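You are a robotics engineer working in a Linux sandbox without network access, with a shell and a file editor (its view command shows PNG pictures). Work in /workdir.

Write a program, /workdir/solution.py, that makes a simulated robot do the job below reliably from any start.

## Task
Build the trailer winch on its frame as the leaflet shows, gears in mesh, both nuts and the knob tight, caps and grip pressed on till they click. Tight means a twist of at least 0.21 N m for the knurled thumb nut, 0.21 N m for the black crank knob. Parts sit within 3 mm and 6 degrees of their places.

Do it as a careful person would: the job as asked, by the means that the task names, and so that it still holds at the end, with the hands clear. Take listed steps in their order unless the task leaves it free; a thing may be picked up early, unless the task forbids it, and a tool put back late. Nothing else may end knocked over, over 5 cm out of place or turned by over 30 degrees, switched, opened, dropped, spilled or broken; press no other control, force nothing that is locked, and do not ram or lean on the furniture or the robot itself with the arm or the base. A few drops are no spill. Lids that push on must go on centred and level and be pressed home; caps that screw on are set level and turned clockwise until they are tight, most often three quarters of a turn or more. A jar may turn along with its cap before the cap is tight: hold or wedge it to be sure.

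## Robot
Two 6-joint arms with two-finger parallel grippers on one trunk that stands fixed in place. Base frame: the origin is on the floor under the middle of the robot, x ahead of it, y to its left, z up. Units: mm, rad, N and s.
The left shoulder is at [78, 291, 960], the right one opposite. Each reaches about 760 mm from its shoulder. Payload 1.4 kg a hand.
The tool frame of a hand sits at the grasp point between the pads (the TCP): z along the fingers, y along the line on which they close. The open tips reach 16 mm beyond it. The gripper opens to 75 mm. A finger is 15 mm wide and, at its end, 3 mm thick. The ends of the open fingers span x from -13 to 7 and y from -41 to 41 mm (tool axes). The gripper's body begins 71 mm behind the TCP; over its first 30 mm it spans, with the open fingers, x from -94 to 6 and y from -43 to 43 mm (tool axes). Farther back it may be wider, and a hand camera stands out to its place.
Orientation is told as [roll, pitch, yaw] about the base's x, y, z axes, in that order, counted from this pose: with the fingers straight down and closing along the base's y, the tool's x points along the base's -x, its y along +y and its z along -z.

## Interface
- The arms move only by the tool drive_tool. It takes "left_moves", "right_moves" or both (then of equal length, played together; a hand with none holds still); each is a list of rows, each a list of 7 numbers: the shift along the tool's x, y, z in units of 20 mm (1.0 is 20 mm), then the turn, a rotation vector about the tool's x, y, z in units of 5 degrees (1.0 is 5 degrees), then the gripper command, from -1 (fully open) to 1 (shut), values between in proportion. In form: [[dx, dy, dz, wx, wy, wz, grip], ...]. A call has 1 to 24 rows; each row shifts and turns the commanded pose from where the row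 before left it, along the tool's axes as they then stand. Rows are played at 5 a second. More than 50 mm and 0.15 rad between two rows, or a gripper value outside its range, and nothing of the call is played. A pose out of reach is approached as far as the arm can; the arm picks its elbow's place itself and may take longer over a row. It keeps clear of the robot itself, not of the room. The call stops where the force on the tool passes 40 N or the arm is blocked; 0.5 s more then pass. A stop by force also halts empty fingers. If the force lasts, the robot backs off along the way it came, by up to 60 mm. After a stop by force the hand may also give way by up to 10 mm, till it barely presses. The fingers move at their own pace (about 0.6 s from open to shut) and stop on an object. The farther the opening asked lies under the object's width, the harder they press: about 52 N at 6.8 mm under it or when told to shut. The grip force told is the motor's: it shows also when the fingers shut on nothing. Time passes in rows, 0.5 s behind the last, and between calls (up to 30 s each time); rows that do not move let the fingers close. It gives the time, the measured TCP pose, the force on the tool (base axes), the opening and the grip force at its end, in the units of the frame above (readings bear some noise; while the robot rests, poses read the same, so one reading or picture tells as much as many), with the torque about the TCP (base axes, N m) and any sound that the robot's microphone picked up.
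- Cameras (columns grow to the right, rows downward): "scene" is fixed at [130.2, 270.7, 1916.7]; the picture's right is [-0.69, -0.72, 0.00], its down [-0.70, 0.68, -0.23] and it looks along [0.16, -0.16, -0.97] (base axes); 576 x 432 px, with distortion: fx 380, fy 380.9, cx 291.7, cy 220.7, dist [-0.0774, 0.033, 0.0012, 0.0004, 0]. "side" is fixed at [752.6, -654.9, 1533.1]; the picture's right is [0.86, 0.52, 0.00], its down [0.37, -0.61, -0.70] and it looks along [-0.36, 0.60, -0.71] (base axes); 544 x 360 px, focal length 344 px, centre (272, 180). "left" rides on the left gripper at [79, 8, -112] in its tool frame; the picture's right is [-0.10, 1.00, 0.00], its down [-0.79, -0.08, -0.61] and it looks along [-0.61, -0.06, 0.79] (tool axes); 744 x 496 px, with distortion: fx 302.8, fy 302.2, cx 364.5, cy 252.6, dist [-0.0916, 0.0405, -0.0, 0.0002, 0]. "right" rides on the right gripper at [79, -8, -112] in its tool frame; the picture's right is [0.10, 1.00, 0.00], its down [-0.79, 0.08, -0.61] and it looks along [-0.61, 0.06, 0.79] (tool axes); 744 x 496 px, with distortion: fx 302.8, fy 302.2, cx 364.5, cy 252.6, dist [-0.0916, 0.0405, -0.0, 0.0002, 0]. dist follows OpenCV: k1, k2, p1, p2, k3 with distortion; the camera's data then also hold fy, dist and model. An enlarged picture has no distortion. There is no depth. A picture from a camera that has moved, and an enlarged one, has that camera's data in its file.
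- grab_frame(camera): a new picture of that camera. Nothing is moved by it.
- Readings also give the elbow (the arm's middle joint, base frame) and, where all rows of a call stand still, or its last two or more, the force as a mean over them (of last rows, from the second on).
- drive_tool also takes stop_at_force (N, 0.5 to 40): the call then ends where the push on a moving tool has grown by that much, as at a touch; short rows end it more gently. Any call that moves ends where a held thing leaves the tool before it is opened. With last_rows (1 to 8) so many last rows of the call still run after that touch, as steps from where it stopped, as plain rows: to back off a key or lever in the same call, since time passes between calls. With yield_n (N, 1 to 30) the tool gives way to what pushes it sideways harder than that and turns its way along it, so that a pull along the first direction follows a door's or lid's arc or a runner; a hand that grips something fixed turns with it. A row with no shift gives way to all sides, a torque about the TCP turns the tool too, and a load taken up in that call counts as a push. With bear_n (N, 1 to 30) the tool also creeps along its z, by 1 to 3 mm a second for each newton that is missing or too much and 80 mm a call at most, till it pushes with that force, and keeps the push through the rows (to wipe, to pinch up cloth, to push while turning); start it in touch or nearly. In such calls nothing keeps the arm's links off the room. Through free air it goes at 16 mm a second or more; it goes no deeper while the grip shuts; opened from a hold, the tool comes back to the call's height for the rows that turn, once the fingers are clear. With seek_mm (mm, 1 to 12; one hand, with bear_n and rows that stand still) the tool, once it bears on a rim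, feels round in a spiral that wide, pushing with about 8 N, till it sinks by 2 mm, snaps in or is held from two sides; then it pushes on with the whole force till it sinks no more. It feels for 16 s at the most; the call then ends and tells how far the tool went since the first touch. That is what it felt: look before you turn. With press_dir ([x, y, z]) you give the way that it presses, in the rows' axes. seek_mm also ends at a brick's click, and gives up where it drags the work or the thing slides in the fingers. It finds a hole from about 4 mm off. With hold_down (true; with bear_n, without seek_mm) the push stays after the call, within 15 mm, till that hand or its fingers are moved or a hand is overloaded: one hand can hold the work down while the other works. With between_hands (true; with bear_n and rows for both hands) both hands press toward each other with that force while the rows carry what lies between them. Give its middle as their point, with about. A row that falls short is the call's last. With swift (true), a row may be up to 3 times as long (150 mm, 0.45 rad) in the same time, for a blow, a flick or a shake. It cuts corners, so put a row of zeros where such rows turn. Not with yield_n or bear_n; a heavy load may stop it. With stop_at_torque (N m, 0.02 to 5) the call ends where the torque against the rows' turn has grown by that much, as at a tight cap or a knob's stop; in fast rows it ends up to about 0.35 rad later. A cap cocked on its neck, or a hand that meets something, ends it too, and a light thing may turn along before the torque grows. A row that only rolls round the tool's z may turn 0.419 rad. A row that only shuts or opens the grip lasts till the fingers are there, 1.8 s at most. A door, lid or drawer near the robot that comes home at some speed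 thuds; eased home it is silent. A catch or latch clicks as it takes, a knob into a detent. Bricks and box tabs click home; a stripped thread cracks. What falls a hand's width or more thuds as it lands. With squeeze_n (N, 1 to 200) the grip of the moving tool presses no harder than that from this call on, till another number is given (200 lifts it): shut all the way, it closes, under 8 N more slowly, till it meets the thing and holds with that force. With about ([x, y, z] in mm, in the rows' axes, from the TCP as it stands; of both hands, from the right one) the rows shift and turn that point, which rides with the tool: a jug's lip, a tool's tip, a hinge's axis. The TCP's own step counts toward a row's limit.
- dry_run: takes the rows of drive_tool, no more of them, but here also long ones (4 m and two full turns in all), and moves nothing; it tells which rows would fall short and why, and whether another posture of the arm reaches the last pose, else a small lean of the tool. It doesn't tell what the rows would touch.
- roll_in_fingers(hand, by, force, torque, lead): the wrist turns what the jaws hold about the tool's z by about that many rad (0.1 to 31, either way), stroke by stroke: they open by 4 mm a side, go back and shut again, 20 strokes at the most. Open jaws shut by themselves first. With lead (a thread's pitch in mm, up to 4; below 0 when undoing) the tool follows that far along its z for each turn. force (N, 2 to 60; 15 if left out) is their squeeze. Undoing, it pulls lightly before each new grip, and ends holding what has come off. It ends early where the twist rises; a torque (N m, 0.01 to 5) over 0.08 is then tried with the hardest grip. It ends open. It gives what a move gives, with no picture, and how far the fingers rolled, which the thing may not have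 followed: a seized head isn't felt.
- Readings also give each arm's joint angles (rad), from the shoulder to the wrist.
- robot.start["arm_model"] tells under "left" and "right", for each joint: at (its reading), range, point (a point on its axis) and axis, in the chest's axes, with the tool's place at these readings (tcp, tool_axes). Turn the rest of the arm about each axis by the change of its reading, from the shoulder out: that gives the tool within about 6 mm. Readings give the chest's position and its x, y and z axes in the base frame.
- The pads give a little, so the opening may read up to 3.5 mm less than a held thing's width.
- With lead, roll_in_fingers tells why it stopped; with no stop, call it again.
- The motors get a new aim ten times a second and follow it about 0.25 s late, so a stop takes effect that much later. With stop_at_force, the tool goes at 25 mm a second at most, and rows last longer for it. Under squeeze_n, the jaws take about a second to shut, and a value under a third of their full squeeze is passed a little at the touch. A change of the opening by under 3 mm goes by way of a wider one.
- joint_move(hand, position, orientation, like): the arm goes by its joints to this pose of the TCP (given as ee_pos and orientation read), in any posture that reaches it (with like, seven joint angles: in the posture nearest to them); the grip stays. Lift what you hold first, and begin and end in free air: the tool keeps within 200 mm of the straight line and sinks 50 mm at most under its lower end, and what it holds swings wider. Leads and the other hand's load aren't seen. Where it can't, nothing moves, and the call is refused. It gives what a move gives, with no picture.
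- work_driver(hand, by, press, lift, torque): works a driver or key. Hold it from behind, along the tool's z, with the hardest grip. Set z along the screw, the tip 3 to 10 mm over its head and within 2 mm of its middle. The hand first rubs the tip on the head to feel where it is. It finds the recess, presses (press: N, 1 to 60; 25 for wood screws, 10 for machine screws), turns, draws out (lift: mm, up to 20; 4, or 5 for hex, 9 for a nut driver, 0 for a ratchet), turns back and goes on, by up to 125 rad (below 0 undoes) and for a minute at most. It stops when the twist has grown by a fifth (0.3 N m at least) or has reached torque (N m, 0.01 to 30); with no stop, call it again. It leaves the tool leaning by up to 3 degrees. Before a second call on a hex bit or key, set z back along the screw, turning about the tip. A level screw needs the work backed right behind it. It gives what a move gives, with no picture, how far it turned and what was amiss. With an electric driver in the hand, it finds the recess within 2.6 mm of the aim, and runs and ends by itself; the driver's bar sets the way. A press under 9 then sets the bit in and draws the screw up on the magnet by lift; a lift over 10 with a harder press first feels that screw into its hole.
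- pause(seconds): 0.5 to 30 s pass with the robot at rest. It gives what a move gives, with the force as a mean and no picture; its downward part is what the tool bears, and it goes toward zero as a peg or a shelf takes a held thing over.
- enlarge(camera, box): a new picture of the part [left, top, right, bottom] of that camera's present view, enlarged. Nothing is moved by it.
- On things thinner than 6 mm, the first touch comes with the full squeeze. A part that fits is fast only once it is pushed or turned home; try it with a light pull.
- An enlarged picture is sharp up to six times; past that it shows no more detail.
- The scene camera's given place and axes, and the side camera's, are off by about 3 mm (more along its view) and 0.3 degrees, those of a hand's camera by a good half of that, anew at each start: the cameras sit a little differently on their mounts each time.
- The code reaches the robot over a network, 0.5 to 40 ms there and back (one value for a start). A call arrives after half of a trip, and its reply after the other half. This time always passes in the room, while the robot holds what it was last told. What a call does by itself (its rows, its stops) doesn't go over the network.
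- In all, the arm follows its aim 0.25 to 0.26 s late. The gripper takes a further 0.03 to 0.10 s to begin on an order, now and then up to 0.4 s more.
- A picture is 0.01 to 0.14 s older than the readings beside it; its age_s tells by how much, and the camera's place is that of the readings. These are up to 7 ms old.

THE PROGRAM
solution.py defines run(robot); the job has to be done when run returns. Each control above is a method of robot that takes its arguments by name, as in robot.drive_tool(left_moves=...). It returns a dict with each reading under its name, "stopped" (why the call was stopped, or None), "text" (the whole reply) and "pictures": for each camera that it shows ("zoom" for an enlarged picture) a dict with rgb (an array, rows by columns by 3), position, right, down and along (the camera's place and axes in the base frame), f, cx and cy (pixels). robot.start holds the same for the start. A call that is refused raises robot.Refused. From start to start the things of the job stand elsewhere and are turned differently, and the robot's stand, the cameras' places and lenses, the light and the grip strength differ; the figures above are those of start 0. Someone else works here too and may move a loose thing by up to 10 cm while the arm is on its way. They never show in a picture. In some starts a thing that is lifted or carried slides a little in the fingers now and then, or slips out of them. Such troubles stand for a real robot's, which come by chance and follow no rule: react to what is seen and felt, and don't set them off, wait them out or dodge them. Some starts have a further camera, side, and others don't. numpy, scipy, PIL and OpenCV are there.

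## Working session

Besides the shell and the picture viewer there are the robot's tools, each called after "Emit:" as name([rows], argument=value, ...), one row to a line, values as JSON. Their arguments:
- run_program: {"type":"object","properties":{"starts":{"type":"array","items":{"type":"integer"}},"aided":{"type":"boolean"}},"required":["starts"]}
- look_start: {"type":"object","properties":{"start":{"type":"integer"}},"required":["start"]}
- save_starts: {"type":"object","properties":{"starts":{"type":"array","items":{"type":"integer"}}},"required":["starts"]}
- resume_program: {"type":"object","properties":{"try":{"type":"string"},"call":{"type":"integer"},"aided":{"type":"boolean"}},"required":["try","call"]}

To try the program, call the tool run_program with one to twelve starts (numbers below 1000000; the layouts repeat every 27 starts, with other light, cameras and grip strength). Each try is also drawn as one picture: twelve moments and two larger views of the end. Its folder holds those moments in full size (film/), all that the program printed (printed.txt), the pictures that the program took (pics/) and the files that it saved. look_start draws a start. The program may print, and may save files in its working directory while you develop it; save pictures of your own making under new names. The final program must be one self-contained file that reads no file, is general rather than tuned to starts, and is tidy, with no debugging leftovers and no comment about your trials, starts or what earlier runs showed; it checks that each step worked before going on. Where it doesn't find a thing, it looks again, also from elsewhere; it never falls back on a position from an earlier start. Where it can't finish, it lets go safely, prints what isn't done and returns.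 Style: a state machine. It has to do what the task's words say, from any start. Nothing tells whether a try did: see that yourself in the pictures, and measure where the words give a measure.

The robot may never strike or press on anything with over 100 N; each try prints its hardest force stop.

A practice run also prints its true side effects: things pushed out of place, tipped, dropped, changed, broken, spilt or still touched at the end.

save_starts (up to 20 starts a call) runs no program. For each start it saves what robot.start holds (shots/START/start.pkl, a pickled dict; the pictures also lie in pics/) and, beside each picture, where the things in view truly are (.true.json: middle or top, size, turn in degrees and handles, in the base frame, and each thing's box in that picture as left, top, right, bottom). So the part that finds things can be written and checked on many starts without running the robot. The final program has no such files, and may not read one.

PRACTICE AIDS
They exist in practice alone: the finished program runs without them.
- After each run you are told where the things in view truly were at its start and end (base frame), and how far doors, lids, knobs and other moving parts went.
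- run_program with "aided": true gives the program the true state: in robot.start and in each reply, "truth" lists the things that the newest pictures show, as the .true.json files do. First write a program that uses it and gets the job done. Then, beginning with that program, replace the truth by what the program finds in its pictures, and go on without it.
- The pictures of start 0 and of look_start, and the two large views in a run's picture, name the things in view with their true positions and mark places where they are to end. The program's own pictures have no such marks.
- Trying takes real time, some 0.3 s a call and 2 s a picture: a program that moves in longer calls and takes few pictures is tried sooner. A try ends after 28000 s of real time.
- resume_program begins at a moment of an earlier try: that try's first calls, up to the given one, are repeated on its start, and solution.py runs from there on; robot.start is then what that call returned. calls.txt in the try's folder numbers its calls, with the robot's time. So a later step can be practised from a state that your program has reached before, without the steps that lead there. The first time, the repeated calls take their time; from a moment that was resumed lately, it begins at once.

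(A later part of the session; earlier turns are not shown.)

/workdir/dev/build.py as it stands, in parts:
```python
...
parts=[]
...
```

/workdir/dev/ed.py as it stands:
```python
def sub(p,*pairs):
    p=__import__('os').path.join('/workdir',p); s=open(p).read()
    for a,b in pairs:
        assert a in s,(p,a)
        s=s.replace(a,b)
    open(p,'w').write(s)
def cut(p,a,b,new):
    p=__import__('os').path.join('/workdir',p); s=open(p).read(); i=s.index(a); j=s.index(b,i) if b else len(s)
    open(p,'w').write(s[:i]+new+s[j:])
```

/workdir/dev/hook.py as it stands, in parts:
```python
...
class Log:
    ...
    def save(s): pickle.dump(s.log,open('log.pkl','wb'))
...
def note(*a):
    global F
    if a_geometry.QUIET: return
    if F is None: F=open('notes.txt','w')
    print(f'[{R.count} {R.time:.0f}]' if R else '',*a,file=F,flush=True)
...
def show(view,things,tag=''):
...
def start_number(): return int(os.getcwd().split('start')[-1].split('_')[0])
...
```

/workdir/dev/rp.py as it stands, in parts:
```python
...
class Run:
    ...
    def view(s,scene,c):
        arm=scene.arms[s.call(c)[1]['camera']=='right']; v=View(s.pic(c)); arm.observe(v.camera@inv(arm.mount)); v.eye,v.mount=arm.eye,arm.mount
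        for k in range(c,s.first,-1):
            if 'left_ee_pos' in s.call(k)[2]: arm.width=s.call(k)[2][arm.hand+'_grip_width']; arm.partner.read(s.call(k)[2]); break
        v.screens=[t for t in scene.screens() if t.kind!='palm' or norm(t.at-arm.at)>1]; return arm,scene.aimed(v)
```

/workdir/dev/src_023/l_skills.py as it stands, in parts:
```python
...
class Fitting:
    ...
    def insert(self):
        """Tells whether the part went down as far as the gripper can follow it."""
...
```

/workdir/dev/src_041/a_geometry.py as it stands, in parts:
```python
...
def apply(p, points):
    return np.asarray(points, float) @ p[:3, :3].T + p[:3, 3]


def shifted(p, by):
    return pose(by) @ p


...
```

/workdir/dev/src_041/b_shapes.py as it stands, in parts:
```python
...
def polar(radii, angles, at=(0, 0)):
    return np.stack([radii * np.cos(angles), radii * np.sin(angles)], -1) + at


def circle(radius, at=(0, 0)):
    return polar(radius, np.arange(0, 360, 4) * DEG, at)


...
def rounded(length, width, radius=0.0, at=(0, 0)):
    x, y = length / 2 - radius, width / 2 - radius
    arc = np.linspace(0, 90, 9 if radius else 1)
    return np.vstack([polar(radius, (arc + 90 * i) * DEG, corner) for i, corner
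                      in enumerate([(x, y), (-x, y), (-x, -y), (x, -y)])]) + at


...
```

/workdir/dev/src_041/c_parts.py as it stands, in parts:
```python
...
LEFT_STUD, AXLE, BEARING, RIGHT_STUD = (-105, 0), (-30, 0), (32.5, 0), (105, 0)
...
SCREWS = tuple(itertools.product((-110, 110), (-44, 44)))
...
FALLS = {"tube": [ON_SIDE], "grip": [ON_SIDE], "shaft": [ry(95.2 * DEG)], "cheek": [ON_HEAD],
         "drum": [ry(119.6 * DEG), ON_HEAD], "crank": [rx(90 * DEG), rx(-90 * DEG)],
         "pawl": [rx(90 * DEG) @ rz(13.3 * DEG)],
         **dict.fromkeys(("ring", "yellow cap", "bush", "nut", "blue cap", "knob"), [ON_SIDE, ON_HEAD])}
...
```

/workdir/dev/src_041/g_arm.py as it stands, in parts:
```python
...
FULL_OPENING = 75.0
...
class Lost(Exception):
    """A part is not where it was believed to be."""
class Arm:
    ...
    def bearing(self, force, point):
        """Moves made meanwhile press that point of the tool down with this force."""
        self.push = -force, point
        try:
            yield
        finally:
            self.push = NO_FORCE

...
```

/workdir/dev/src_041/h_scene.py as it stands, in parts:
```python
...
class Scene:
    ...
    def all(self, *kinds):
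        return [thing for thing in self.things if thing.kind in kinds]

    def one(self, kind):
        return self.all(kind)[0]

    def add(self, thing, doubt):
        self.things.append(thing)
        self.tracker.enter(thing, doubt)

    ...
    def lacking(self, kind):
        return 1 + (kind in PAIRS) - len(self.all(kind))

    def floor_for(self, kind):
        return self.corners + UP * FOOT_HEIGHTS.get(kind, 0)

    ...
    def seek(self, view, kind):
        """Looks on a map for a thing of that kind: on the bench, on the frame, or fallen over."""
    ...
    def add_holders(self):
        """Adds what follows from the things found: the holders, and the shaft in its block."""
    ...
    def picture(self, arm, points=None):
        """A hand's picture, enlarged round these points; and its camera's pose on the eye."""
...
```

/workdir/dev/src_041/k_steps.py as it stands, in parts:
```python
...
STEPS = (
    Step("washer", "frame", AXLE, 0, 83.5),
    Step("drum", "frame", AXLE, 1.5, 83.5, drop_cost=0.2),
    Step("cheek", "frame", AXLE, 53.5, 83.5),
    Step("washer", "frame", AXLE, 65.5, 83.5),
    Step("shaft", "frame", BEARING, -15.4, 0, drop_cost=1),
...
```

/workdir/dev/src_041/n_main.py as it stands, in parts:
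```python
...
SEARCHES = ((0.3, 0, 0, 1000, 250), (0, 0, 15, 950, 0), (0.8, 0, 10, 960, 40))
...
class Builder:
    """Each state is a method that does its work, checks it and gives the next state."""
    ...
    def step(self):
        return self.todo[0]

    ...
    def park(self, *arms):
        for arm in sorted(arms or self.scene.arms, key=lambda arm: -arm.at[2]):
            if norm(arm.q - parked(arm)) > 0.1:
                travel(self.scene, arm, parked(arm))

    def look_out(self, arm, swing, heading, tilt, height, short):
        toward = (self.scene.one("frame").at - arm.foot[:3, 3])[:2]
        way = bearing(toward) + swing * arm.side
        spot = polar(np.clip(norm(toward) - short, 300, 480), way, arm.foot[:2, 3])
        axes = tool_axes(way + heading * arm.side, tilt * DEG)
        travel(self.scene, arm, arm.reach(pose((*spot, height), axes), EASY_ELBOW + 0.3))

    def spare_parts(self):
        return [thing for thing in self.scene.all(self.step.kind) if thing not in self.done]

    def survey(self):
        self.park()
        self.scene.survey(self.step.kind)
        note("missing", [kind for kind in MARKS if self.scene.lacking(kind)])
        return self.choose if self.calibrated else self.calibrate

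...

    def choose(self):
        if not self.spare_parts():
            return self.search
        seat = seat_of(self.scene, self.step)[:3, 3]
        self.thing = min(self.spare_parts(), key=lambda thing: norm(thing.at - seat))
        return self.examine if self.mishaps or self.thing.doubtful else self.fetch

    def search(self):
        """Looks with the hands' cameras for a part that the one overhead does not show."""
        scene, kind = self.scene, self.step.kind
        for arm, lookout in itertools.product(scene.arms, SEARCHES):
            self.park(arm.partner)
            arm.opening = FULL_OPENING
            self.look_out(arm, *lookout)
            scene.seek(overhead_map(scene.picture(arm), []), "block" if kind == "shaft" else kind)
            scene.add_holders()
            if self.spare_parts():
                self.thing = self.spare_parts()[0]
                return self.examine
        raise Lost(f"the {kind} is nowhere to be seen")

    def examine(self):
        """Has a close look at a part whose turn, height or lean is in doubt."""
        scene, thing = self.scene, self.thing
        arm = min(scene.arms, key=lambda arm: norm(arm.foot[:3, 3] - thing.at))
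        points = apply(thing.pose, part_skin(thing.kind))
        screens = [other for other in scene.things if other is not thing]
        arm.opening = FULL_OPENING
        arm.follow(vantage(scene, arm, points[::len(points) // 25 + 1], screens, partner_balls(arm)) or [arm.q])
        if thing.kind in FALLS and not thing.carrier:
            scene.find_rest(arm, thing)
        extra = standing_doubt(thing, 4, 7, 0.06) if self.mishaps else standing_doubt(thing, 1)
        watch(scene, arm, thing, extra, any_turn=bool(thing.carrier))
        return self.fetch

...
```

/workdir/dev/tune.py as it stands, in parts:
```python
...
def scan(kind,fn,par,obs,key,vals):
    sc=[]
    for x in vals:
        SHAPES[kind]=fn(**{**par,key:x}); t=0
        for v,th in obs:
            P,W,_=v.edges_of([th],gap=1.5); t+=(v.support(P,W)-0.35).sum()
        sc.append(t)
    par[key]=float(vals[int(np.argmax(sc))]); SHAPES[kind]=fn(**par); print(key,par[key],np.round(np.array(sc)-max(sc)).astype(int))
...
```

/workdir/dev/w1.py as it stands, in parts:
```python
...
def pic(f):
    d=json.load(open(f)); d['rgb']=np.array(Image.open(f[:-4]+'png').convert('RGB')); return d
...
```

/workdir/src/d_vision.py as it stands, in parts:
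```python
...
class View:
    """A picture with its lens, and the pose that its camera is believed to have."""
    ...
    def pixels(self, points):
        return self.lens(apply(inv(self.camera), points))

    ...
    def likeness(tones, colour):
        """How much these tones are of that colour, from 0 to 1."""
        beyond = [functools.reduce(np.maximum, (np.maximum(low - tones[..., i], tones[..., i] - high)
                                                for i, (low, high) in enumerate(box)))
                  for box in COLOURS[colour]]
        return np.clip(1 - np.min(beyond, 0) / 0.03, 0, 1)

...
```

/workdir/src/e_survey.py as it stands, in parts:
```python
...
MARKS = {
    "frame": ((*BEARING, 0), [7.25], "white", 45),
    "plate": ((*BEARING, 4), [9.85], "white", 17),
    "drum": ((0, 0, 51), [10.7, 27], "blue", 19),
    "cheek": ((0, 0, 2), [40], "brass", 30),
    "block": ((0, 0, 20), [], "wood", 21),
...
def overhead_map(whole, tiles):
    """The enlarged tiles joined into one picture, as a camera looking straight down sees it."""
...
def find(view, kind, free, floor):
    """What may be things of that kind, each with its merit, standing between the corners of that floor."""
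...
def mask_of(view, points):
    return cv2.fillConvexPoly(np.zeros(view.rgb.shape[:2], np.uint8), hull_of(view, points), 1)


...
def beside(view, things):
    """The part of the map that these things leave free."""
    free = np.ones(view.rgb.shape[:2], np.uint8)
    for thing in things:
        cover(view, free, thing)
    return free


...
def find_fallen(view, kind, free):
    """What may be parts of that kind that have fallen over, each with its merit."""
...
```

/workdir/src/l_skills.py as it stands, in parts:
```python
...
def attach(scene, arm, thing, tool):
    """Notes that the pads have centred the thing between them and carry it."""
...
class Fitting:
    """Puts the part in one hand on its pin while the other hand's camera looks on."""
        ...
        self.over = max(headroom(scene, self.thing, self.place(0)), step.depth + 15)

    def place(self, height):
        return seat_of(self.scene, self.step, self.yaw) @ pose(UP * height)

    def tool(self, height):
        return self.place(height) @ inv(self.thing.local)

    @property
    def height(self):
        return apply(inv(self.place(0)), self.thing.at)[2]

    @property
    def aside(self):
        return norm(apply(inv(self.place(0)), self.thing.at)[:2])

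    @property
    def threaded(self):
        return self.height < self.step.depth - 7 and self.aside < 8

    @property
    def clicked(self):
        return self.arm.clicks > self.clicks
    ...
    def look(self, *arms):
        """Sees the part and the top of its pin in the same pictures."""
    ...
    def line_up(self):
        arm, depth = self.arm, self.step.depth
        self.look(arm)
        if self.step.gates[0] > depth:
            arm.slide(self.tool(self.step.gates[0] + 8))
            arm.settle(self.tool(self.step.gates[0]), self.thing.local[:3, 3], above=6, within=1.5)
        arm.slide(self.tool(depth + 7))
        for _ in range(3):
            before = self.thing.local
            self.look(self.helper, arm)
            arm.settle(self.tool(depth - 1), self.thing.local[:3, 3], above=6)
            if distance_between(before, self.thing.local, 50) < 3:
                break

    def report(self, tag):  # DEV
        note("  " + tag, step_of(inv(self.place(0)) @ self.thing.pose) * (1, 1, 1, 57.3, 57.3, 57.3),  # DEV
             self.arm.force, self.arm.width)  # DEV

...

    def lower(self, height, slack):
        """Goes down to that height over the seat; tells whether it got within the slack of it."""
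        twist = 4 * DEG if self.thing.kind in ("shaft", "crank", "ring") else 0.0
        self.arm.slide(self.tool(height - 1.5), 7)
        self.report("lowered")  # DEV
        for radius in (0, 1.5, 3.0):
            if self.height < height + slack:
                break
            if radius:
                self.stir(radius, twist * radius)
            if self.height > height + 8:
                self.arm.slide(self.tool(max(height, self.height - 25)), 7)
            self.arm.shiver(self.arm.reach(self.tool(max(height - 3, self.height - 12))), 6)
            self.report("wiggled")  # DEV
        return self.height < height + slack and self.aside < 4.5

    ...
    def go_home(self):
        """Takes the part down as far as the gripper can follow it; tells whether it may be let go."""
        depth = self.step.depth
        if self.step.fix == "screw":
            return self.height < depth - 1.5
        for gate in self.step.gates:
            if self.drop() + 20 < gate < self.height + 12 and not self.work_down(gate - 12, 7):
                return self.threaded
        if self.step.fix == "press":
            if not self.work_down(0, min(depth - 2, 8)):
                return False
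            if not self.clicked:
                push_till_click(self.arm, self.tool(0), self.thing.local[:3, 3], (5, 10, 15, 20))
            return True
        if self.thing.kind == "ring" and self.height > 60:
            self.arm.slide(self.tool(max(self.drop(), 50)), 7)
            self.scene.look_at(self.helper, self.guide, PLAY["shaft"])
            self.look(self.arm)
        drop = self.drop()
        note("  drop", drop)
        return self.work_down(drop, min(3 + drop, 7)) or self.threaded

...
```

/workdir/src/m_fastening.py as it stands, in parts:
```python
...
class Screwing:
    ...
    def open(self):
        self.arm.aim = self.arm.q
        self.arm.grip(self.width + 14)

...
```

```bash
cd /workdir && grep -n '"frame"' src/[i-n]*.py src/h_scene.py | grep -v "Step(" ; cat src/i_routes.py; cat dev/ed.py
```

```text
src/k_steps.py:70:    drum = yaw_of(inv(scene.one("frame").pose) @ scene.one("drum").pose)
src/k_steps.py:80:        shaft = yaw_of(inv(scene.one("frame").pose) @ scene.one("shaft").pose)
src/l_skills.py:239:            extras = {scene.one("frame"): None, self.guide: None,
src/m_fastening.py:49:    return yaw_of(inv(scene.one("frame").pose) @ thing.pose) - lever.yaw
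src/m_fastening.py:158:        frame, shaft, crank = map(self.scene.one, ("frame", "shaft", "crank"))
src/n_main.py:46:        toward = (self.scene.one("frame").at - arm.foot[:3, 3])[:2]
src/h_scene.py:5:FOOT_HEIGHTS = {"frame": FRAME_HEIGHT, "plate": 14.0, "washer": 19.0, "shaft": 4.0}
src/h_scene.py:100:        loose = [t for t in self.things if t.kind != "frame" and (not t.carrier or t.carrier in self.all("block"))]
src/h_scene.py:114:        if self.lacking("frame"):
src/h_scene.py:129:        frame = self.one("frame")
from h_scene import *


# ------------------------------------------------------ clearance and routes

def skin(shape, stride):
    """Points all over a shape's solids."""
    def ticks(low, high):
        return np.linspace(low, high, int((high - low) / stride) + 2)

    points = []
    for box in shape.boxes:
        grid = np.array(list(itertools.product(*map(ticks, box[:3], box[3:]))))
        points.append(grid[np.any((grid == box[:3]) | (grid == box[3:]), 1)])
    for x, y, radius, foot, top in shape.rods:
        rim = polar(radius, ticks(0, 2 * np.pi * radius) / radius, (x, y))
        points.append([(*p, z) for p in rim for z in ticks(foot, top)])
    return np.vstack(points)


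def finger_skin():
    points = []
    for z in (16, 12, 8, 3, -3, -10, -17, -25, -33, -42, -52, -66):
        back, thick = (np.interp(-z, -FINGER[:, 0], FINGER[:, k]) for k in (1, 2))
        for x in np.linspace(back, 7, int((7 - back) / 7) + 3):
            points += [(x, y, z) for y in np.linspace(0, thick, 2 + int(thick / 8) * (x in (back, 7)))]
    return np.array(points)


FINGER_SKIN = finger_skin()
PALM_SKIN = skin(SHAPES["palm"], 11)
# The joint that each ball rides on (6 is the tool), its centre there, and its radius.
ARM_BALLS = np.array([
    *((1, 0, 0, z, 52) for z in range(60, 241, 60)),
    *((2, 0, 0, z, 52) for z in range(0, 251, 50)), (3, -66, 0, 80, 38), (5, 0, 0, 0, 42),
    (5, 0, 0, 50, 40), *((6, x, y, -72, 26) for x in (-78, -12) for y in (-46, 0, 46)),
    (6, 86, 0, -123, 30), (6, 40, 0, -115, 26), *((6, x, y, z, 22) for x, z in ((-22, -30), (0, 0))
                                                  for y in (-28, 28))])
ARMS_APART = 15.0
PARKED = np.array([1.5, 0.05, 1.68, 1.4, 0, 0])


@functools.cache
def part_skin(kind):
    return skin(SHAPES[kind], 8)


def gripper_skin(width):
    finger = FINGER_SKIN + (0, width / 2, 0)
    return np.vstack([finger, finger * (1, -1, 1), PALM_SKIN])


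def clearance(points, things, horizon=40.0):
    """The least distance between the points and the things, if it is under the horizon."""
    least = horizon
    for thing in things:
        local = apply(inv(thing.pose), points)
        low, high = thing.shape.bounds
        reach = max(least, 0)
        near = local[np.all((local > low - reach) & (local < high + reach), 1)]
        if len(near):
            least = min(least, thing.shape.distance(near).min())
    return least


def balls(frames):
    """Balls, as centre and radius, that hold the forearm, the wrist and the gripper."""
    joints = frames[ARM_BALLS[:, 0]]
    centres = np.einsum("nij,nj->ni", joints[:, :3, :3], ARM_BALLS[:, 1:4]) + joints[:, :3, 3]
    return np.c_[centres, ARM_BALLS[:, 4]]


def gap_between(a, b):
    return (cdist(a[:, :3], b[:, :3]) - a[:, 3:] - b[:, 3]).min()


def part_balls(thing, place):
    points = apply(place, part_skin(thing.kind)[::5])
    return np.c_[points, np.zeros(len(points))]


def swept(arm, path):
    """The balls that the arm and its load fill on their way: truly, and, far aside, as the robot reckons."""
    out, aside = [], raised(arm.foot, 5000)
    for q in path:
        frames = arm.frames(q)
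        out += [balls(frames), balls(aside @ chain(q))]
        if arm.held:
            out.append(part_balls(arm.held, frames[-1] @ arm.held.local))
    return np.vstack(out)


def partner_balls(arm):
    return swept(arm.partner, [arm.partner.q])


def column(arm, tool, height):
    """The joints along the way straight up from a pose."""
    count = int(height / 25) + 1
    path = [arm.solve_near(raised(tool, height * k / count), EASY_ELBOW) for k in range(1, count + 1)]
    return [q for q in path if q is not None] if height else []


def sweep(a, b):
    """Joint angles from one posture to another, in rows that start and end gently."""
    frames = [chain(q)[-1] for q in np.linspace(a, b, 5)]
    steps = np.array([step_of(inv(p) @ q) for p, q in itertools.pairwise(frames)])
    count = int(4 * max(norm(steps[:, :3]).max() / 38, norm(steps[:, 3:]).max() / 0.13)) + 1
    shares = (np.arange(count + 1) + 0.5).clip(max=count) / count
    return list(a + (b - a) * shares[:, None])


def plan_route(scene, arm, goal):
    """A way up, across and down to these joint angles."""
    cloud = gripper_skin(max(arm.width, arm.opening))[::3]
    if arm.held:
        cloud = np.vstack([cloud, apply(arm.held.local, part_skin(arm.held.kind))])
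    things = scene.obstacles(arm.held)
    start, end = arm.pose, arm.frames(goal)[-1]

    def room(q):
        points = apply(arm.frames(q)[-1], cloud)
        return min(clearance(points, things), points[:, 2].min() - BENCH_Z)

    choices = []
    for level in (0, *range(810, 1100, 35)):
        up = [arm.q, *column(arm, start, max(level - start[2, 3], 0))]
        down = [goal, *column(arm, end, max(level - end[2, 3], 0))]
        across = sweep(up[-1], down[-1])
        checked = np.linspace(up[-1], down[-1], 2 * len(across))
        wanted = min(22.0, 4 + norm(start[:3, 3] - end[:3, 3]) / 4 + 100 * norm(goal - arm.q))
        choices.append((min(map(room, checked)), up[1:] + across + down[-2::-1]))
        if choices[-1][0] >= wanted:
            break
    note("  route", arm.hand, np.round([c[0] for c in choices]))
    return max(choices, key=lambda choice: choice[0])[1]


def parked(arm):
    return PARKED * (arm.side, 1, 1, 1, 1, 1)


def make_way(scene, arm, keep_off):
    """Draws the arm back toward its parking place until it is clear of these balls."""
    if gap_between(swept(arm, [arm.q]), keep_off) > ARMS_APART:
        return
    other = partner_balls(arm)
    away = unit((arm.at - arm.partner.at) * (1, 1, 0))
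    if gap_between(swept(arm, plan_route(scene, arm, parked(arm))), other) < 5:
        arm.slide(shifted(arm.pose, 50 * away + 30 * UP), 25)
    path = plan_route(scene, arm, parked(arm))
    clear = [gap_between(swept(arm, [q]), keep_off) > ARMS_APART + 20 for q in path[:-1]] + [True]
    note("  make way", arm.hand, clear.index(True) + 1, "of", len(path))
    arm.follow(path[:clear.index(True) + 1])


def travel(scene, arm, goal, then=()):
    """Takes the arm to these joint angles; the other one makes way for that and for what follows."""
    arm.anchor()
    path = plan_route(scene, arm, goal)
    make_way(scene, arm.partner, swept(arm, [*path, *then]))
    arm.follow(path)
def sub(p,*pairs):
    p=__import__('os').path.join('/workdir',p); s=open(p).read()
    for a,b in pairs:
        assert a in s,(p,a)
        s=s.replace(a,b)
    open(p,'w').write(s)
def cut(p,a,b,new):
    p=__import__('os').path.join('/workdir',p); s=open(p).read(); i=s.index(a); j=s.index(b,i) if b else len(s)
    open(p,'w').write(s[:i]+new+s[j:])
```

Emit:
save_starts(starts=[2000,2001,2002,2003,2004,2005,2006,2007,2008,2009,2010,2011,2012,2013,2014,2015,2016,2017,2018,2019])

```text
shots/2000: start.pkl, pics/000_scene.true.json, pics/000_right.true.json, pics/000_left.true.json, pics/000_side.true.json
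shots/2001: start.pkl, pics/000_scene.true.json, pics/000_right.true.json, pics/000_left.true.json, pics/000_side.true.json
shots/2002: start.pkl, pics/000_scene.true.json, pics/000_right.true.json, pics/000_left.true.json, pics/000_side.true.json
shots/2003: start.pkl, pics/000_scene.true.json, pics/000_right.true.json, pics/000_left.true.json, pics/000_side.true.json
shots/2004: start.pkl, pics/000_scene.true.json, pics/000_right.true.json, pics/000_left.true.json, pics/000_side.true.json
shots/2005: start.pkl, pics/000_scene.true.json, pics/000_right.true.json, pics/000_left.true.json, pics/000_side.true.json
shots/2006: start.pkl, pics/000_scene.true.json, pics/000_right.true.json, pics/000_left.true.json, pics/000_side.true.json
shots/2007: start.pkl, pics/000_scene.true.json, pics/000_right.true.json, pics/000_left.true.json, pics/000_side.true.json
shots/2008: start.pkl, pics/000_scene.true.json, pics/000_right.true.json, pics/000_left.true.json, pics/000_side.true.json
shots/2009: start.pkl, pics/000_scene.true.json, pics/000_right.true.json, pics/000_left.true.json, pics/000_side.true.json
shots/2010: start.pkl, pics/000_scene.true.json, pics/000_right.true.json, pics/000_left.true.json, pics/000_side.true.json
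shots/2011: start.pkl, pics/000_scene.true.json, pics/000_right.true.json, pics/000_left.true.json, pics/000_side.true.json
shots/2012: start.pkl, pics/000_scene.true.json, pics/000_right.true.json, pics/000_left.true.json, pics/000_side.true.json
shots/2013: start.pkl, pics/000_scene.true.json, pics/000_right.true.json, pics/000_left.true.json, pics/000_side.true.json
shots/2014: start.pkl, pics/000_scene.true.json, pics/000_right.true.json, pics/000_left.true.json, pics/000_side.true.json
shots/2015: start.pkl, pics/000_scene.true.json, pics/000_right.true.json, pics/000_left.true.json, pics/000_side.true.json
shots/2016: start.pkl, pics/000_scene.true.json, pics/000_right.true.json, pics/000_left.true.json, pics/000_side.true.json
shots/2017: start.pkl, pics/000_scene.true.json, pics/000_right.true.json, pics/000_left.true.json, pics/000_side.true.json
shots/2018: start.pkl, pics/000_scene.true.json, pics/000_right.true.json, pics/000_left.true.json, pics/000_side.true.json
shots/2019: start.pkl, pics/000_scene.true.json, pics/000_right.true.json, pics/000_left.true.json, pics/000_side.true.json
```

Emit:
save_starts(starts=[2020,2021,2022,2023,2024,2025,2026,2027,2028,2029,2030,2031,2032,2033,2034,2035,2036,2037,2038,2039])

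```text
shots/2020: start.pkl, pics/000_scene.true.json, pics/000_right.true.json, pics/000_left.true.json, pics/000_side.true.json
shots/2021: start.pkl, pics/000_scene.true.json, pics/000_right.true.json, pics/000_left.true.json, pics/000_side.true.json
shots/2022: start.pkl, pics/000_scene.true.json, pics/000_right.true.json, pics/000_left.true.json, pics/000_side.true.json
shots/2023: start.pkl, pics/000_scene.true.json, pics/000_right.true.json, pics/000_left.true.json, pics/000_side.true.json
shots/2024: start.pkl, pics/000_scene.true.json, pics/000_right.true.json, pics/000_left.true.json, pics/000_side.true.json
shots/2025: start.pkl, pics/000_scene.true.json, pics/000_right.true.json, pics/000_left.true.json, pics/000_side.true.json
shots/2026: start.pkl, pics/000_scene.true.json, pics/000_right.true.json, pics/000_left.true.json, pics/000_side.true.json
shots/2027: start.pkl, pics/000_scene.true.json, pics/000_right.true.json, pics/000_left.true.json, pics/000_side.true.json
shots/2028: start.pkl, pics/000_scene.true.json, pics/000_right.true.json, pics/000_left.true.json, pics/000_side.true.json
shots/2029: start.pkl, pics/000_scene.true.json, pics/000_right.true.json, pics/000_left.true.json, pics/000_side.true.json
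shots/2030: start.pkl, pics/000_scene.true.json, pics/000_right.true.json, pics/000_left.true.json, pics/000_side.true.json
shots/2031: start.pkl, pics/000_scene.true.json, pics/000_right.true.json, pics/000_left.true.json, pics/000_side.true.json
shots/2032: start.pkl, pics/000_scene.true.json, pics/000_right.true.json, pics/000_left.true.json, pics/000_side.true.json
shots/2033: start.pkl, pics/000_scene.true.json, pics/000_right.true.json, pics/000_left.true.json, pics/000_side.true.json
shots/2034: start.pkl, pics/000_scene.true.json, pics/000_right.true.json, pics/000_left.true.json, pics/000_side.true.json
shots/2035: start.pkl, pics/000_scene.true.json, pics/000_right.true.json, pics/000_left.true.json, pics/000_side.true.json
shots/2036: start.pkl, pics/000_scene.true.json, pics/000_right.true.json, pics/000_left.true.json, pics/000_side.true.json
shots/2037: start.pkl, pics/000_scene.true.json, pics/000_right.true.json, pics/000_left.true.json, pics/000_side.true.json
shots/2038: start.pkl, pics/000_scene.true.json, pics/000_right.true.json, pics/000_left.true.json, pics/000_side.true.json
shots/2039: start.pkl, pics/000_scene.true.json, pics/000_right.true.json, pics/000_left.true.json, pics/000_side.true.json
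```

Emit:
save_starts(starts=[2040,2041,2042,2043,2044,2045,2046,2047,2048,2049,2050,2051,2052,2053,2054,2055,2056,2057,2058,2059])

```text
shots/2040: start.pkl, pics/000_scene.true.json, pics/000_right.true.json, pics/000_left.true.json, pics/000_side.true.json
shots/2041: start.pkl, pics/000_scene.true.json, pics/000_right.true.json, pics/000_left.true.json, pics/000_side.true.json
shots/2042: start.pkl, pics/000_scene.true.json, pics/000_right.true.json, pics/000_left.true.json, pics/000_side.true.json
shots/2043: start.pkl, pics/000_scene.true.json, pics/000_right.true.json, pics/000_left.true.json, pics/000_side.true.json
shots/2044: start.pkl, pics/000_scene.true.json, pics/000_right.true.json, pics/000_left.true.json, pics/000_side.true.json
shots/2045: start.pkl, pics/000_scene.true.json, pics/000_right.true.json, pics/000_left.true.json, pics/000_side.true.json
shots/2046: start.pkl, pics/000_scene.true.json, pics/000_right.true.json, pics/000_left.true.json, pics/000_side.true.json
shots/2047: start.pkl, pics/000_scene.true.json, pics/000_right.true.json, pics/000_left.true.json, pics/000_side.true.json
shots/2048: start.pkl, pics/000_scene.true.json, pics/000_right.true.json, pics/000_left.true.json, pics/000_side.true.json
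shots/2049: start.pkl, pics/000_scene.true.json, pics/000_right.true.json, pics/000_left.true.json, pics/000_side.true.json
shots/2050: start.pkl, pics/000_scene.true.json, pics/000_right.true.json, pics/000_left.true.json, pics/000_side.true.json
shots/2051: start.pkl, pics/000_scene.true.json, pics/000_right.true.json, pics/000_left.true.json, pics/000_side.true.json
shots/2052: start.pkl, pics/000_scene.true.json, pics/000_right.true.json, pics/000_left.true.json, pics/000_side.true.json
shots/2053: start.pkl, pics/000_scene.true.json, pics/000_right.true.json, pics/000_left.true.json, pics/000_side.true.json
shots/2054: start.pkl, pics/000_scene.true.json, pics/000_right.true.json, pics/000_left.true.json, pics/000_side.true.json
shots/2055: start.pkl, pics/000_scene.true.json, pics/000_right.true.json, pics/000_left.true.json, pics/000_side.true.json
shots/2056: start.pkl, pics/000_scene.true.json, pics/000_right.true.json, pics/000_left.true.json, pics/000_side.true.json
shots/2057: start.pkl, pics/000_scene.true.json, pics/000_right.true.json, pics/000_left.true.json, pics/000_side.true.json
shots/2058: start.pkl, pics/000_scene.true.json, pics/000_right.true.json, pics/000_left.true.json, pics/000_side.true.json
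shots/2059: start.pkl, pics/000_scene.true.json, pics/000_right.true.json, pics/000_left.true.json, pics/000_side.true.json
```

Emit:
save_starts(starts=[2060,2061,2062,2063,2064,2065,2066,2067,2068,2069,2070,2071,2072,2073,2074,2075,2076,2077,2078,2079])

```text
shots/2060: start.pkl, pics/000_scene.true.json, pics/000_right.true.json, pics/000_left.true.json, pics/000_side.true.json
shots/2061: start.pkl, pics/000_scene.true.json, pics/000_right.true.json, pics/000_left.true.json, pics/000_side.true.json
shots/2062: start.pkl, pics/000_scene.true.json, pics/000_right.true.json, pics/000_left.true.json, pics/000_side.true.json
shots/2063: start.pkl, pics/000_scene.true.json, pics/000_right.true.json, pics/000_left.true.json, pics/000_side.true.json
shots/2064: start.pkl, pics/000_scene.true.json, pics/000_right.true.json, pics/000_left.true.json, pics/000_side.true.json
shots/2065: start.pkl, pics/000_scene.true.json, pics/000_right.true.json, pics/000_left.true.json, pics/000_side.true.json
shots/2066: start.pkl, pics/000_scene.true.json, pics/000_right.true.json, pics/000_left.true.json, pics/000_side.true.json
shots/2067: start.pkl, pics/000_scene.true.json, pics/000_right.true.json, pics/000_left.true.json, pics/000_side.true.json
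shots/2068: start.pkl, pics/000_scene.true.json, pics/000_right.true.json, pics/000_left.true.json, pics/000_side.true.json
shots/2069: start.pkl, pics/000_scene.true.json, pics/000_right.true.json, pics/000_left.true.json, pics/000_side.true.json
shots/2070: start.pkl, pics/000_scene.true.json, pics/000_right.true.json, pics/000_left.true.json, pics/000_side.true.json
shots/2071: start.pkl, pics/000_scene.true.json, pics/000_right.true.json, pics/000_left.true.json, pics/000_side.true.json
shots/2072: start.pkl, pics/000_scene.true.json, pics/000_right.true.json, pics/000_left.true.json, pics/000_side.true.json
shots/2073: start.pkl, pics/000_scene.true.json, pics/000_right.true.json, pics/000_left.true.json, pics/000_side.true.json
shots/2074: start.pkl, pics/000_scene.true.json, pics/000_right.true.json, pics/000_left.true.json, pics/000_side.true.json
shots/2075: start.pkl, pics/000_scene.true.json, pics/000_right.true.json, pics/000_left.true.json, pics/000_side.true.json
shots/2076: start.pkl, pics/000_scene.true.json, pics/000_right.true.json, pics/000_left.true.json, pics/000_side.true.json
shots/2077: start.pkl, pics/000_scene.true.json, pics/000_right.true.json, pics/000_left.true.json, pics/000_side.true.json
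shots/2078: start.pkl, pics/000_scene.true.json, pics/000_right.true.json, pics/000_left.true.json, pics/000_side.true.json
shots/2079: start.pkl, pics/000_scene.true.json, pics/000_right.true.json, pics/000_left.true.json, pics/000_side.true.json
```

```bash
cd /workdir/dev && cat > x3.py <<'E'
from w1 import *
rows=[]
def stat(f):
    v=View(pic(f)); L=np.log(cv2.blur(v.rgb,(3,3))+8); raw=np.dstack([L[...,:2]-L[...,1:],L.mean(2)]); b=np.median((raw-v.tones).reshape(-1,3),0)
    m=v.likeness(v.tones,'bench')>.9; n=np.median(np.abs(v.rgb-cv2.blur(v.rgb,(3,3)))[m])
    return np.r_[b[:2],np.exp(b[2])-8,n,m.mean()]
for d in sorted(glob.glob('/workdir/shots/20??'))+sorted(glob.glob('/workdir/runs/041_*'))+sorted(glob.glob('/workdir/runs/034_*')):
    try: rows.append((d.split('/')[-1][-4:],np.array([stat(d+'/pics/000_%s.json'%c) for c in('scene','left','right')])))
    except Exception as e: print(d,e)
pickle.dump(rows,open('light.pkl','wb'))
A=np.array([r[1] for r in rows]); N=[r[0] for r in rows]
for ci,c in enumerate(('scene','left','right')):
    for k,nm in enumerate(('r/g','g/b','bright','noise','share')):
        o=np.argsort(A[:,ci,k]); print(c,nm,' '.join('%s:%.2f'%(N[i],A[i,ci,k]) for i in o[:4]),'| med %.2f |'%np.median(A[:,ci,k]),' '.join('%s:%.2f'%(N[i],A[i,ci,k]) for i in o[-4:]))
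E
python3 x3.py
```

```text
scene r/g 2055:-0.16 1039:-0.14 2008:-0.14 2009:-0.13 | med -0.07 | t222:0.01 2016:0.02 1044:0.02 t235:0.02
scene g/b t242:-0.01 1039:0.01 1034:0.02 2055:0.02 | med 0.10 | 2016:0.18 2043:0.18 1044:0.19 t222:0.19
scene bright 2039:85.36 2070:91.50 t222:93.70 2062:93.99 | med 115.31 | t219:138.97 2038:140.36 2028:141.24 2020:145.63
scene noise 2076:0.44 2003:0.56 2006:0.56 2002:0.56 | med 0.56 | t235:0.67 2015:0.67 2038:0.67 2071:0.67
scene share t222:0.15 2004:0.16 1043:0.16 2044:0.17 | med 0.24 | 2069:0.38 2014:0.39 1046:0.39 2059:0.40
left r/g 2004:-0.18 2057:-0.17 2016:-0.16 2028:-0.15 | med -0.08 | 2041:-0.03 1040:-0.02 1026:-0.02 2005:-0.00
left g/b 1039:0.00 1034:0.02 2032:0.03 2036:0.03 | med 0.10 | 2005:0.17 2038:0.17 2043:0.17 1044:0.18
left bright 2049:90.07 t238:92.93 2014:94.02 2079:94.47 | med 118.26 | 2066:147.42 2006:154.68 2071:156.61 2030:156.90
left noise 2001:0.44 2002:0.44 2005:0.44 2014:0.44 | med 0.56 | t228:0.56 1034:0.56 t227:0.56 2006:0.67
left share 2078:0.16 t242:0.16 2024:0.16 2051:0.16 | med 0.30 | 2060:0.39 2061:0.39 2047:0.42 2074:0.42
right r/g 2045:-0.17 2029:-0.14 2077:-0.13 2071:-0.13 | med -0.08 | t227:-0.04 1026:-0.02 t235:0.00 2010:0.02
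right g/b 2052:0.03 t242:0.04 1039:0.04 2049:0.04 | med 0.10 | 1044:0.17 2025:0.17 2010:0.18 2043:0.19
right bright 2079:88.33 2052:89.47 2018:94.73 t238:94.90 | med 117.70 | t222:148.21 2030:153.19 2028:156.94 2012:157.64
right noise 2002:0.44 2005:0.44 2007:0.44 2008:0.44 | med 0.56 | t239:0.56 t228:0.56 2012:0.67 t222:0.67
right share 2010:0.14 2064:0.14 2016:0.14 2043:0.14 | med 0.26 | t222:0.40 2074:0.40 2020:0.41 2027:0.44
```

```bash
cd /workdir/dev && python3 - <<'E'
from ed import *
sub('src/l_skills.py',
('''        self.look(self.helper, arm)
        return self.aside < (1.8 if self.height > depth - 3 else 3.0)

    def stir(self, radius, twist):
        """Leans on the part and stirs it, so that it finds its way down."""
        arm, path, low = self.arm, [], self.place(self.height - 8)
''','''        self.look(self.helper, arm)
        return self.aside < (3.0 if self.height < depth - 3 or self.step.fix == "screw" else 1.8)

    def stir(self, radius, twist=0.0, lean=8.0):
        """Leans on the part and stirs it, so that it finds its way down."""
        arm, path, low = self.arm, [], self.place(self.height - lean)
'''),
('''    def lower(self, height, slack):
''','''    def find_thread(self):
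        """Stirs a nut or the knob lightly on the end of its thread; tells whether it has sunk onto it."""
        caught = self.step.depth - 1.5
        for radius in (1.5, 2.5):
            if self.height > caught:
                with self.arm.bearing(2, self.thing.local[:3, 3]):
                    self.stir(radius, lean=2)
                self.report("stirred")  # DEV
                self.look(self.helper, self.arm)
        return self.height < caught and self.aside < 4

    def lower(self, height, slack):
'''),
('''            return self.height < depth - 1.5
''','''            return self.find_thread()
'''))
sub('src/h_scene.py',
('''        if self.lacking("frame"):
            raise Lost("the frame is not in sight")
''',''),
('''        frame = self.one("frame")
        holders = [] if kind in FALLS else self.all("stand", "rack")
        bench = beside(view, [t for t in (*self.things, self.leaflet) if t not in holders])
        deck = beside(view, [t for t in self.things if t is not frame])
        for mark in view.pixels(apply(frame.pose, [(*at, 0) for at in (BEARING, *SCREWS)])):
            cv2.circle(deck, np.rint(mark).astype(int), 7, 0, -1)
        found = (find(view, kind, bench, self.floor_for(kind))
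                 + find(view, kind, deck, apply(frame.pose, np.c_[rounded(250, 114), np.zeros(4)]))
                 + find_fallen(view, kind, bench & cv2.erode(mask_of(view, self.corners), None, iterations=8)))
''','''        see_through = self.things if kind == "frame" else [] if kind in FALLS else self.all("stand", "rack")
        bench = beside(view, [t for t in (*self.things, self.leaflet) if t not in see_through])
        found = (find(view, kind, bench, self.floor_for(kind))
                 + find_fallen(view, kind, bench & cv2.erode(mask_of(view, self.corners), None, iterations=8)))
        for frame in self.all("frame"):
            deck = beside(view, [t for t in self.things if t is not frame])
            for mark in view.pixels(apply(frame.pose, [(*at, 0) for at in (BEARING, *SCREWS)])):
                cv2.circle(deck, np.rint(mark).astype(int), 7, 0, -1)
            found += find(view, kind, deck, apply(frame.pose, np.c_[rounded(250, 114), np.zeros(4)]))
'''),
('''    def add(self, thing, doubt):
''','''    @property
    def middle(self):
        """Where the work is."""
        return np.mean([thing.at for thing in self.all("frame") or self.things], 0)

    def add(self, thing, doubt):
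'''))
sub('src/n_main.py',
('self.scene.one("frame").at - arm.foot','self.scene.middle - arm.foot'),
('''    def spare_parts(self):
''','''    def scan(self, kind):
        """Looks with the hands' cameras, from several places, for a thing that the one overhead does not show."""
        scene, known = self.scene, len(self.scene.all(kind))
        for arm, lookout in itertools.product(scene.arms, SEARCHES):
            self.park(arm.partner)
            arm.opening = FULL_OPENING
            self.look_out(arm, *lookout)
            scene.seek(overhead_map(scene.picture(arm), []), "block" if kind == "shaft" else kind)
            scene.add_holders()
            if len(scene.all(kind)) > known:
                return scene.all(kind)[-1]
        raise Lost(f"the {kind} is nowhere to be seen")

    def spare_parts(self):
'''),
('''    def choose(self):
        if not self.spare_parts():
            return self.search
''','''    def choose(self):
        if self.scene.lacking("frame"):
            return self.search_frame
        if not self.spare_parts():
            return self.search_part
'''))
cut('src/n_main.py','    def search(self):','    def examine(self):','''    def search_frame(self):
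        """Finds the frame, and starts afresh: its holes and pins may have passed for parts."""
        self.scene.things, self.calibrated = [self.scan("frame")], False
        return self.survey

    def search_part(self):
        self.thing = self.scan(self.step.kind)
        return self.examine

''')
E
cat > drv2.py <<'E'
import sys; sys.path.insert(0,'/workdir/dev')
import hook,traceback
from n_main import *
import h_scene
def run(robot):
    robot=hook.attach(robot); s=hook.start_number(); b=Builder(robot)
    try:
        if s in (2030,2079):
            b.todo=[STEPS[12],STEPS[13]]
            real=Fitting.place
            Fitting.place=lambda f,h: shifted(real(f,h),np.r_[polar(2.8,s+2.0*len(b.todo)),0])
            def screw(b): print('height',b.fitting.height); return b.tick_off
            Builder.screw=screw
            hook.CAP=420; b.run(b.survey)
        elif s in (2016,):
            real=h_scene.find
            h_scene.find=lambda v,k,*a: [] if k=='frame' and v.camera[2,3]>1500 else real(v,k,*a)
            b.todo=[STEPS[0]]; hook.CAP=420; b.run(b.survey)
        else: b.survey()
        print('lacking',[k for k in MARKS if b.scene.lacking(k)])
    except Exception: note(traceback.format_exc()); print(traceback.format_exc()[-300:])
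    finally: robot.save()
E
cat build.py | head -40; timeout 500 python3 fake.py 0 2>&1 | tail -8
```

```text
"""Joins src/ into one file without the development lines."""
import ast,glob,re,sys
parts=[]
for f in sorted(glob.glob('/workdir/src/[a-z]_*.py')):
    text=open(f).read(); lines=text.split('\n'); drop=set()
    for n in ast.walk(ast.parse(text)):
        if isinstance(n,ast.Expr) and isinstance(n.value,ast.Call) and getattr(n.value.func,'id','') in('note','show','checkpoint'):
            drop|=set(range(n.lineno-1,n.end_lineno))
    parts.append('\n'.join(l for i,l in enumerate(lines) if i not in drop and '# DEV' not in l and not re.match(r'from [a-z]_\w+ import \*',l)).strip('\n'))
s='\n\n\n'.join(parts)+'\n'
s=re.sub(r'\n{4,}','\n\n\n',s); s=re.sub(r'\n\n\n( +\S)',r'\n\n\1',s)
tree=ast.parse(s); out=sys.argv[1] if len(sys.argv)>1 else '/workdir/solution.py'; open(out,'w').write(s)
words=re.findall(r'\w+',s)
names=[n.name for n in ast.walk(tree) if isinstance(n,(ast.FunctionDef,ast.ClassDef))]+[t.id for n in tree.body if isinstance(n,ast.Assign) for t in ast.walk(n.targets[0]) if isinstance(t,ast.Name)]
print(len(s.split('\n')),'lines; longest',max(map(len,s.split('\n'))),'; unused:',[n for n in names if words.count(n)<2],'; leftovers:',[w for w in('note','show','checkpoint','quiet','DEV','report') if w+'(' in s])
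top=[n.name for n in tree.body if isinstance(n,(ast.FunctionDef,ast.ClassDef))]; print('twice',{n for n in top if top.count(n)>1})
for fn in ast.walk(tree):
    if isinstance(fn,ast.FunctionDef):
        st={n.id for n in ast.walk(fn) if isinstance(n,ast.Name) and isinstance(n.ctx,ast.Store)}; ld={n.id for n in ast.walk(fn) if isinstance(n,ast.Name) and isinstance(n.ctx,ast.Load)}
        if st-ld-{'_'}: print('unused local',fn.name,st-ld-{'_'})
        called={n.func.id for n in ast.walk(fn) if isinstance(n,ast.Call) and isinstance(n.func,ast.Name)}
        if (st|{a.arg for a in fn.args.args})&called&set(top): print('SHADOWED',fn.name,st&called&set(top))
The blue cap is in place.
The crank is in place.
The knob resists with 0.60 N m.
The knob is in place.
The crank stands 0 degrees off the frame's line.
The grip is in place.
The winch is built.
0 left [] sim 747.1999999999989 pics 188 cpu 119.20050549507141
```

```bash
cd /workdir && cp solution.py dev/solution_041.py && cp dev/drv2.py solution.py
```

```text
(no output)
```

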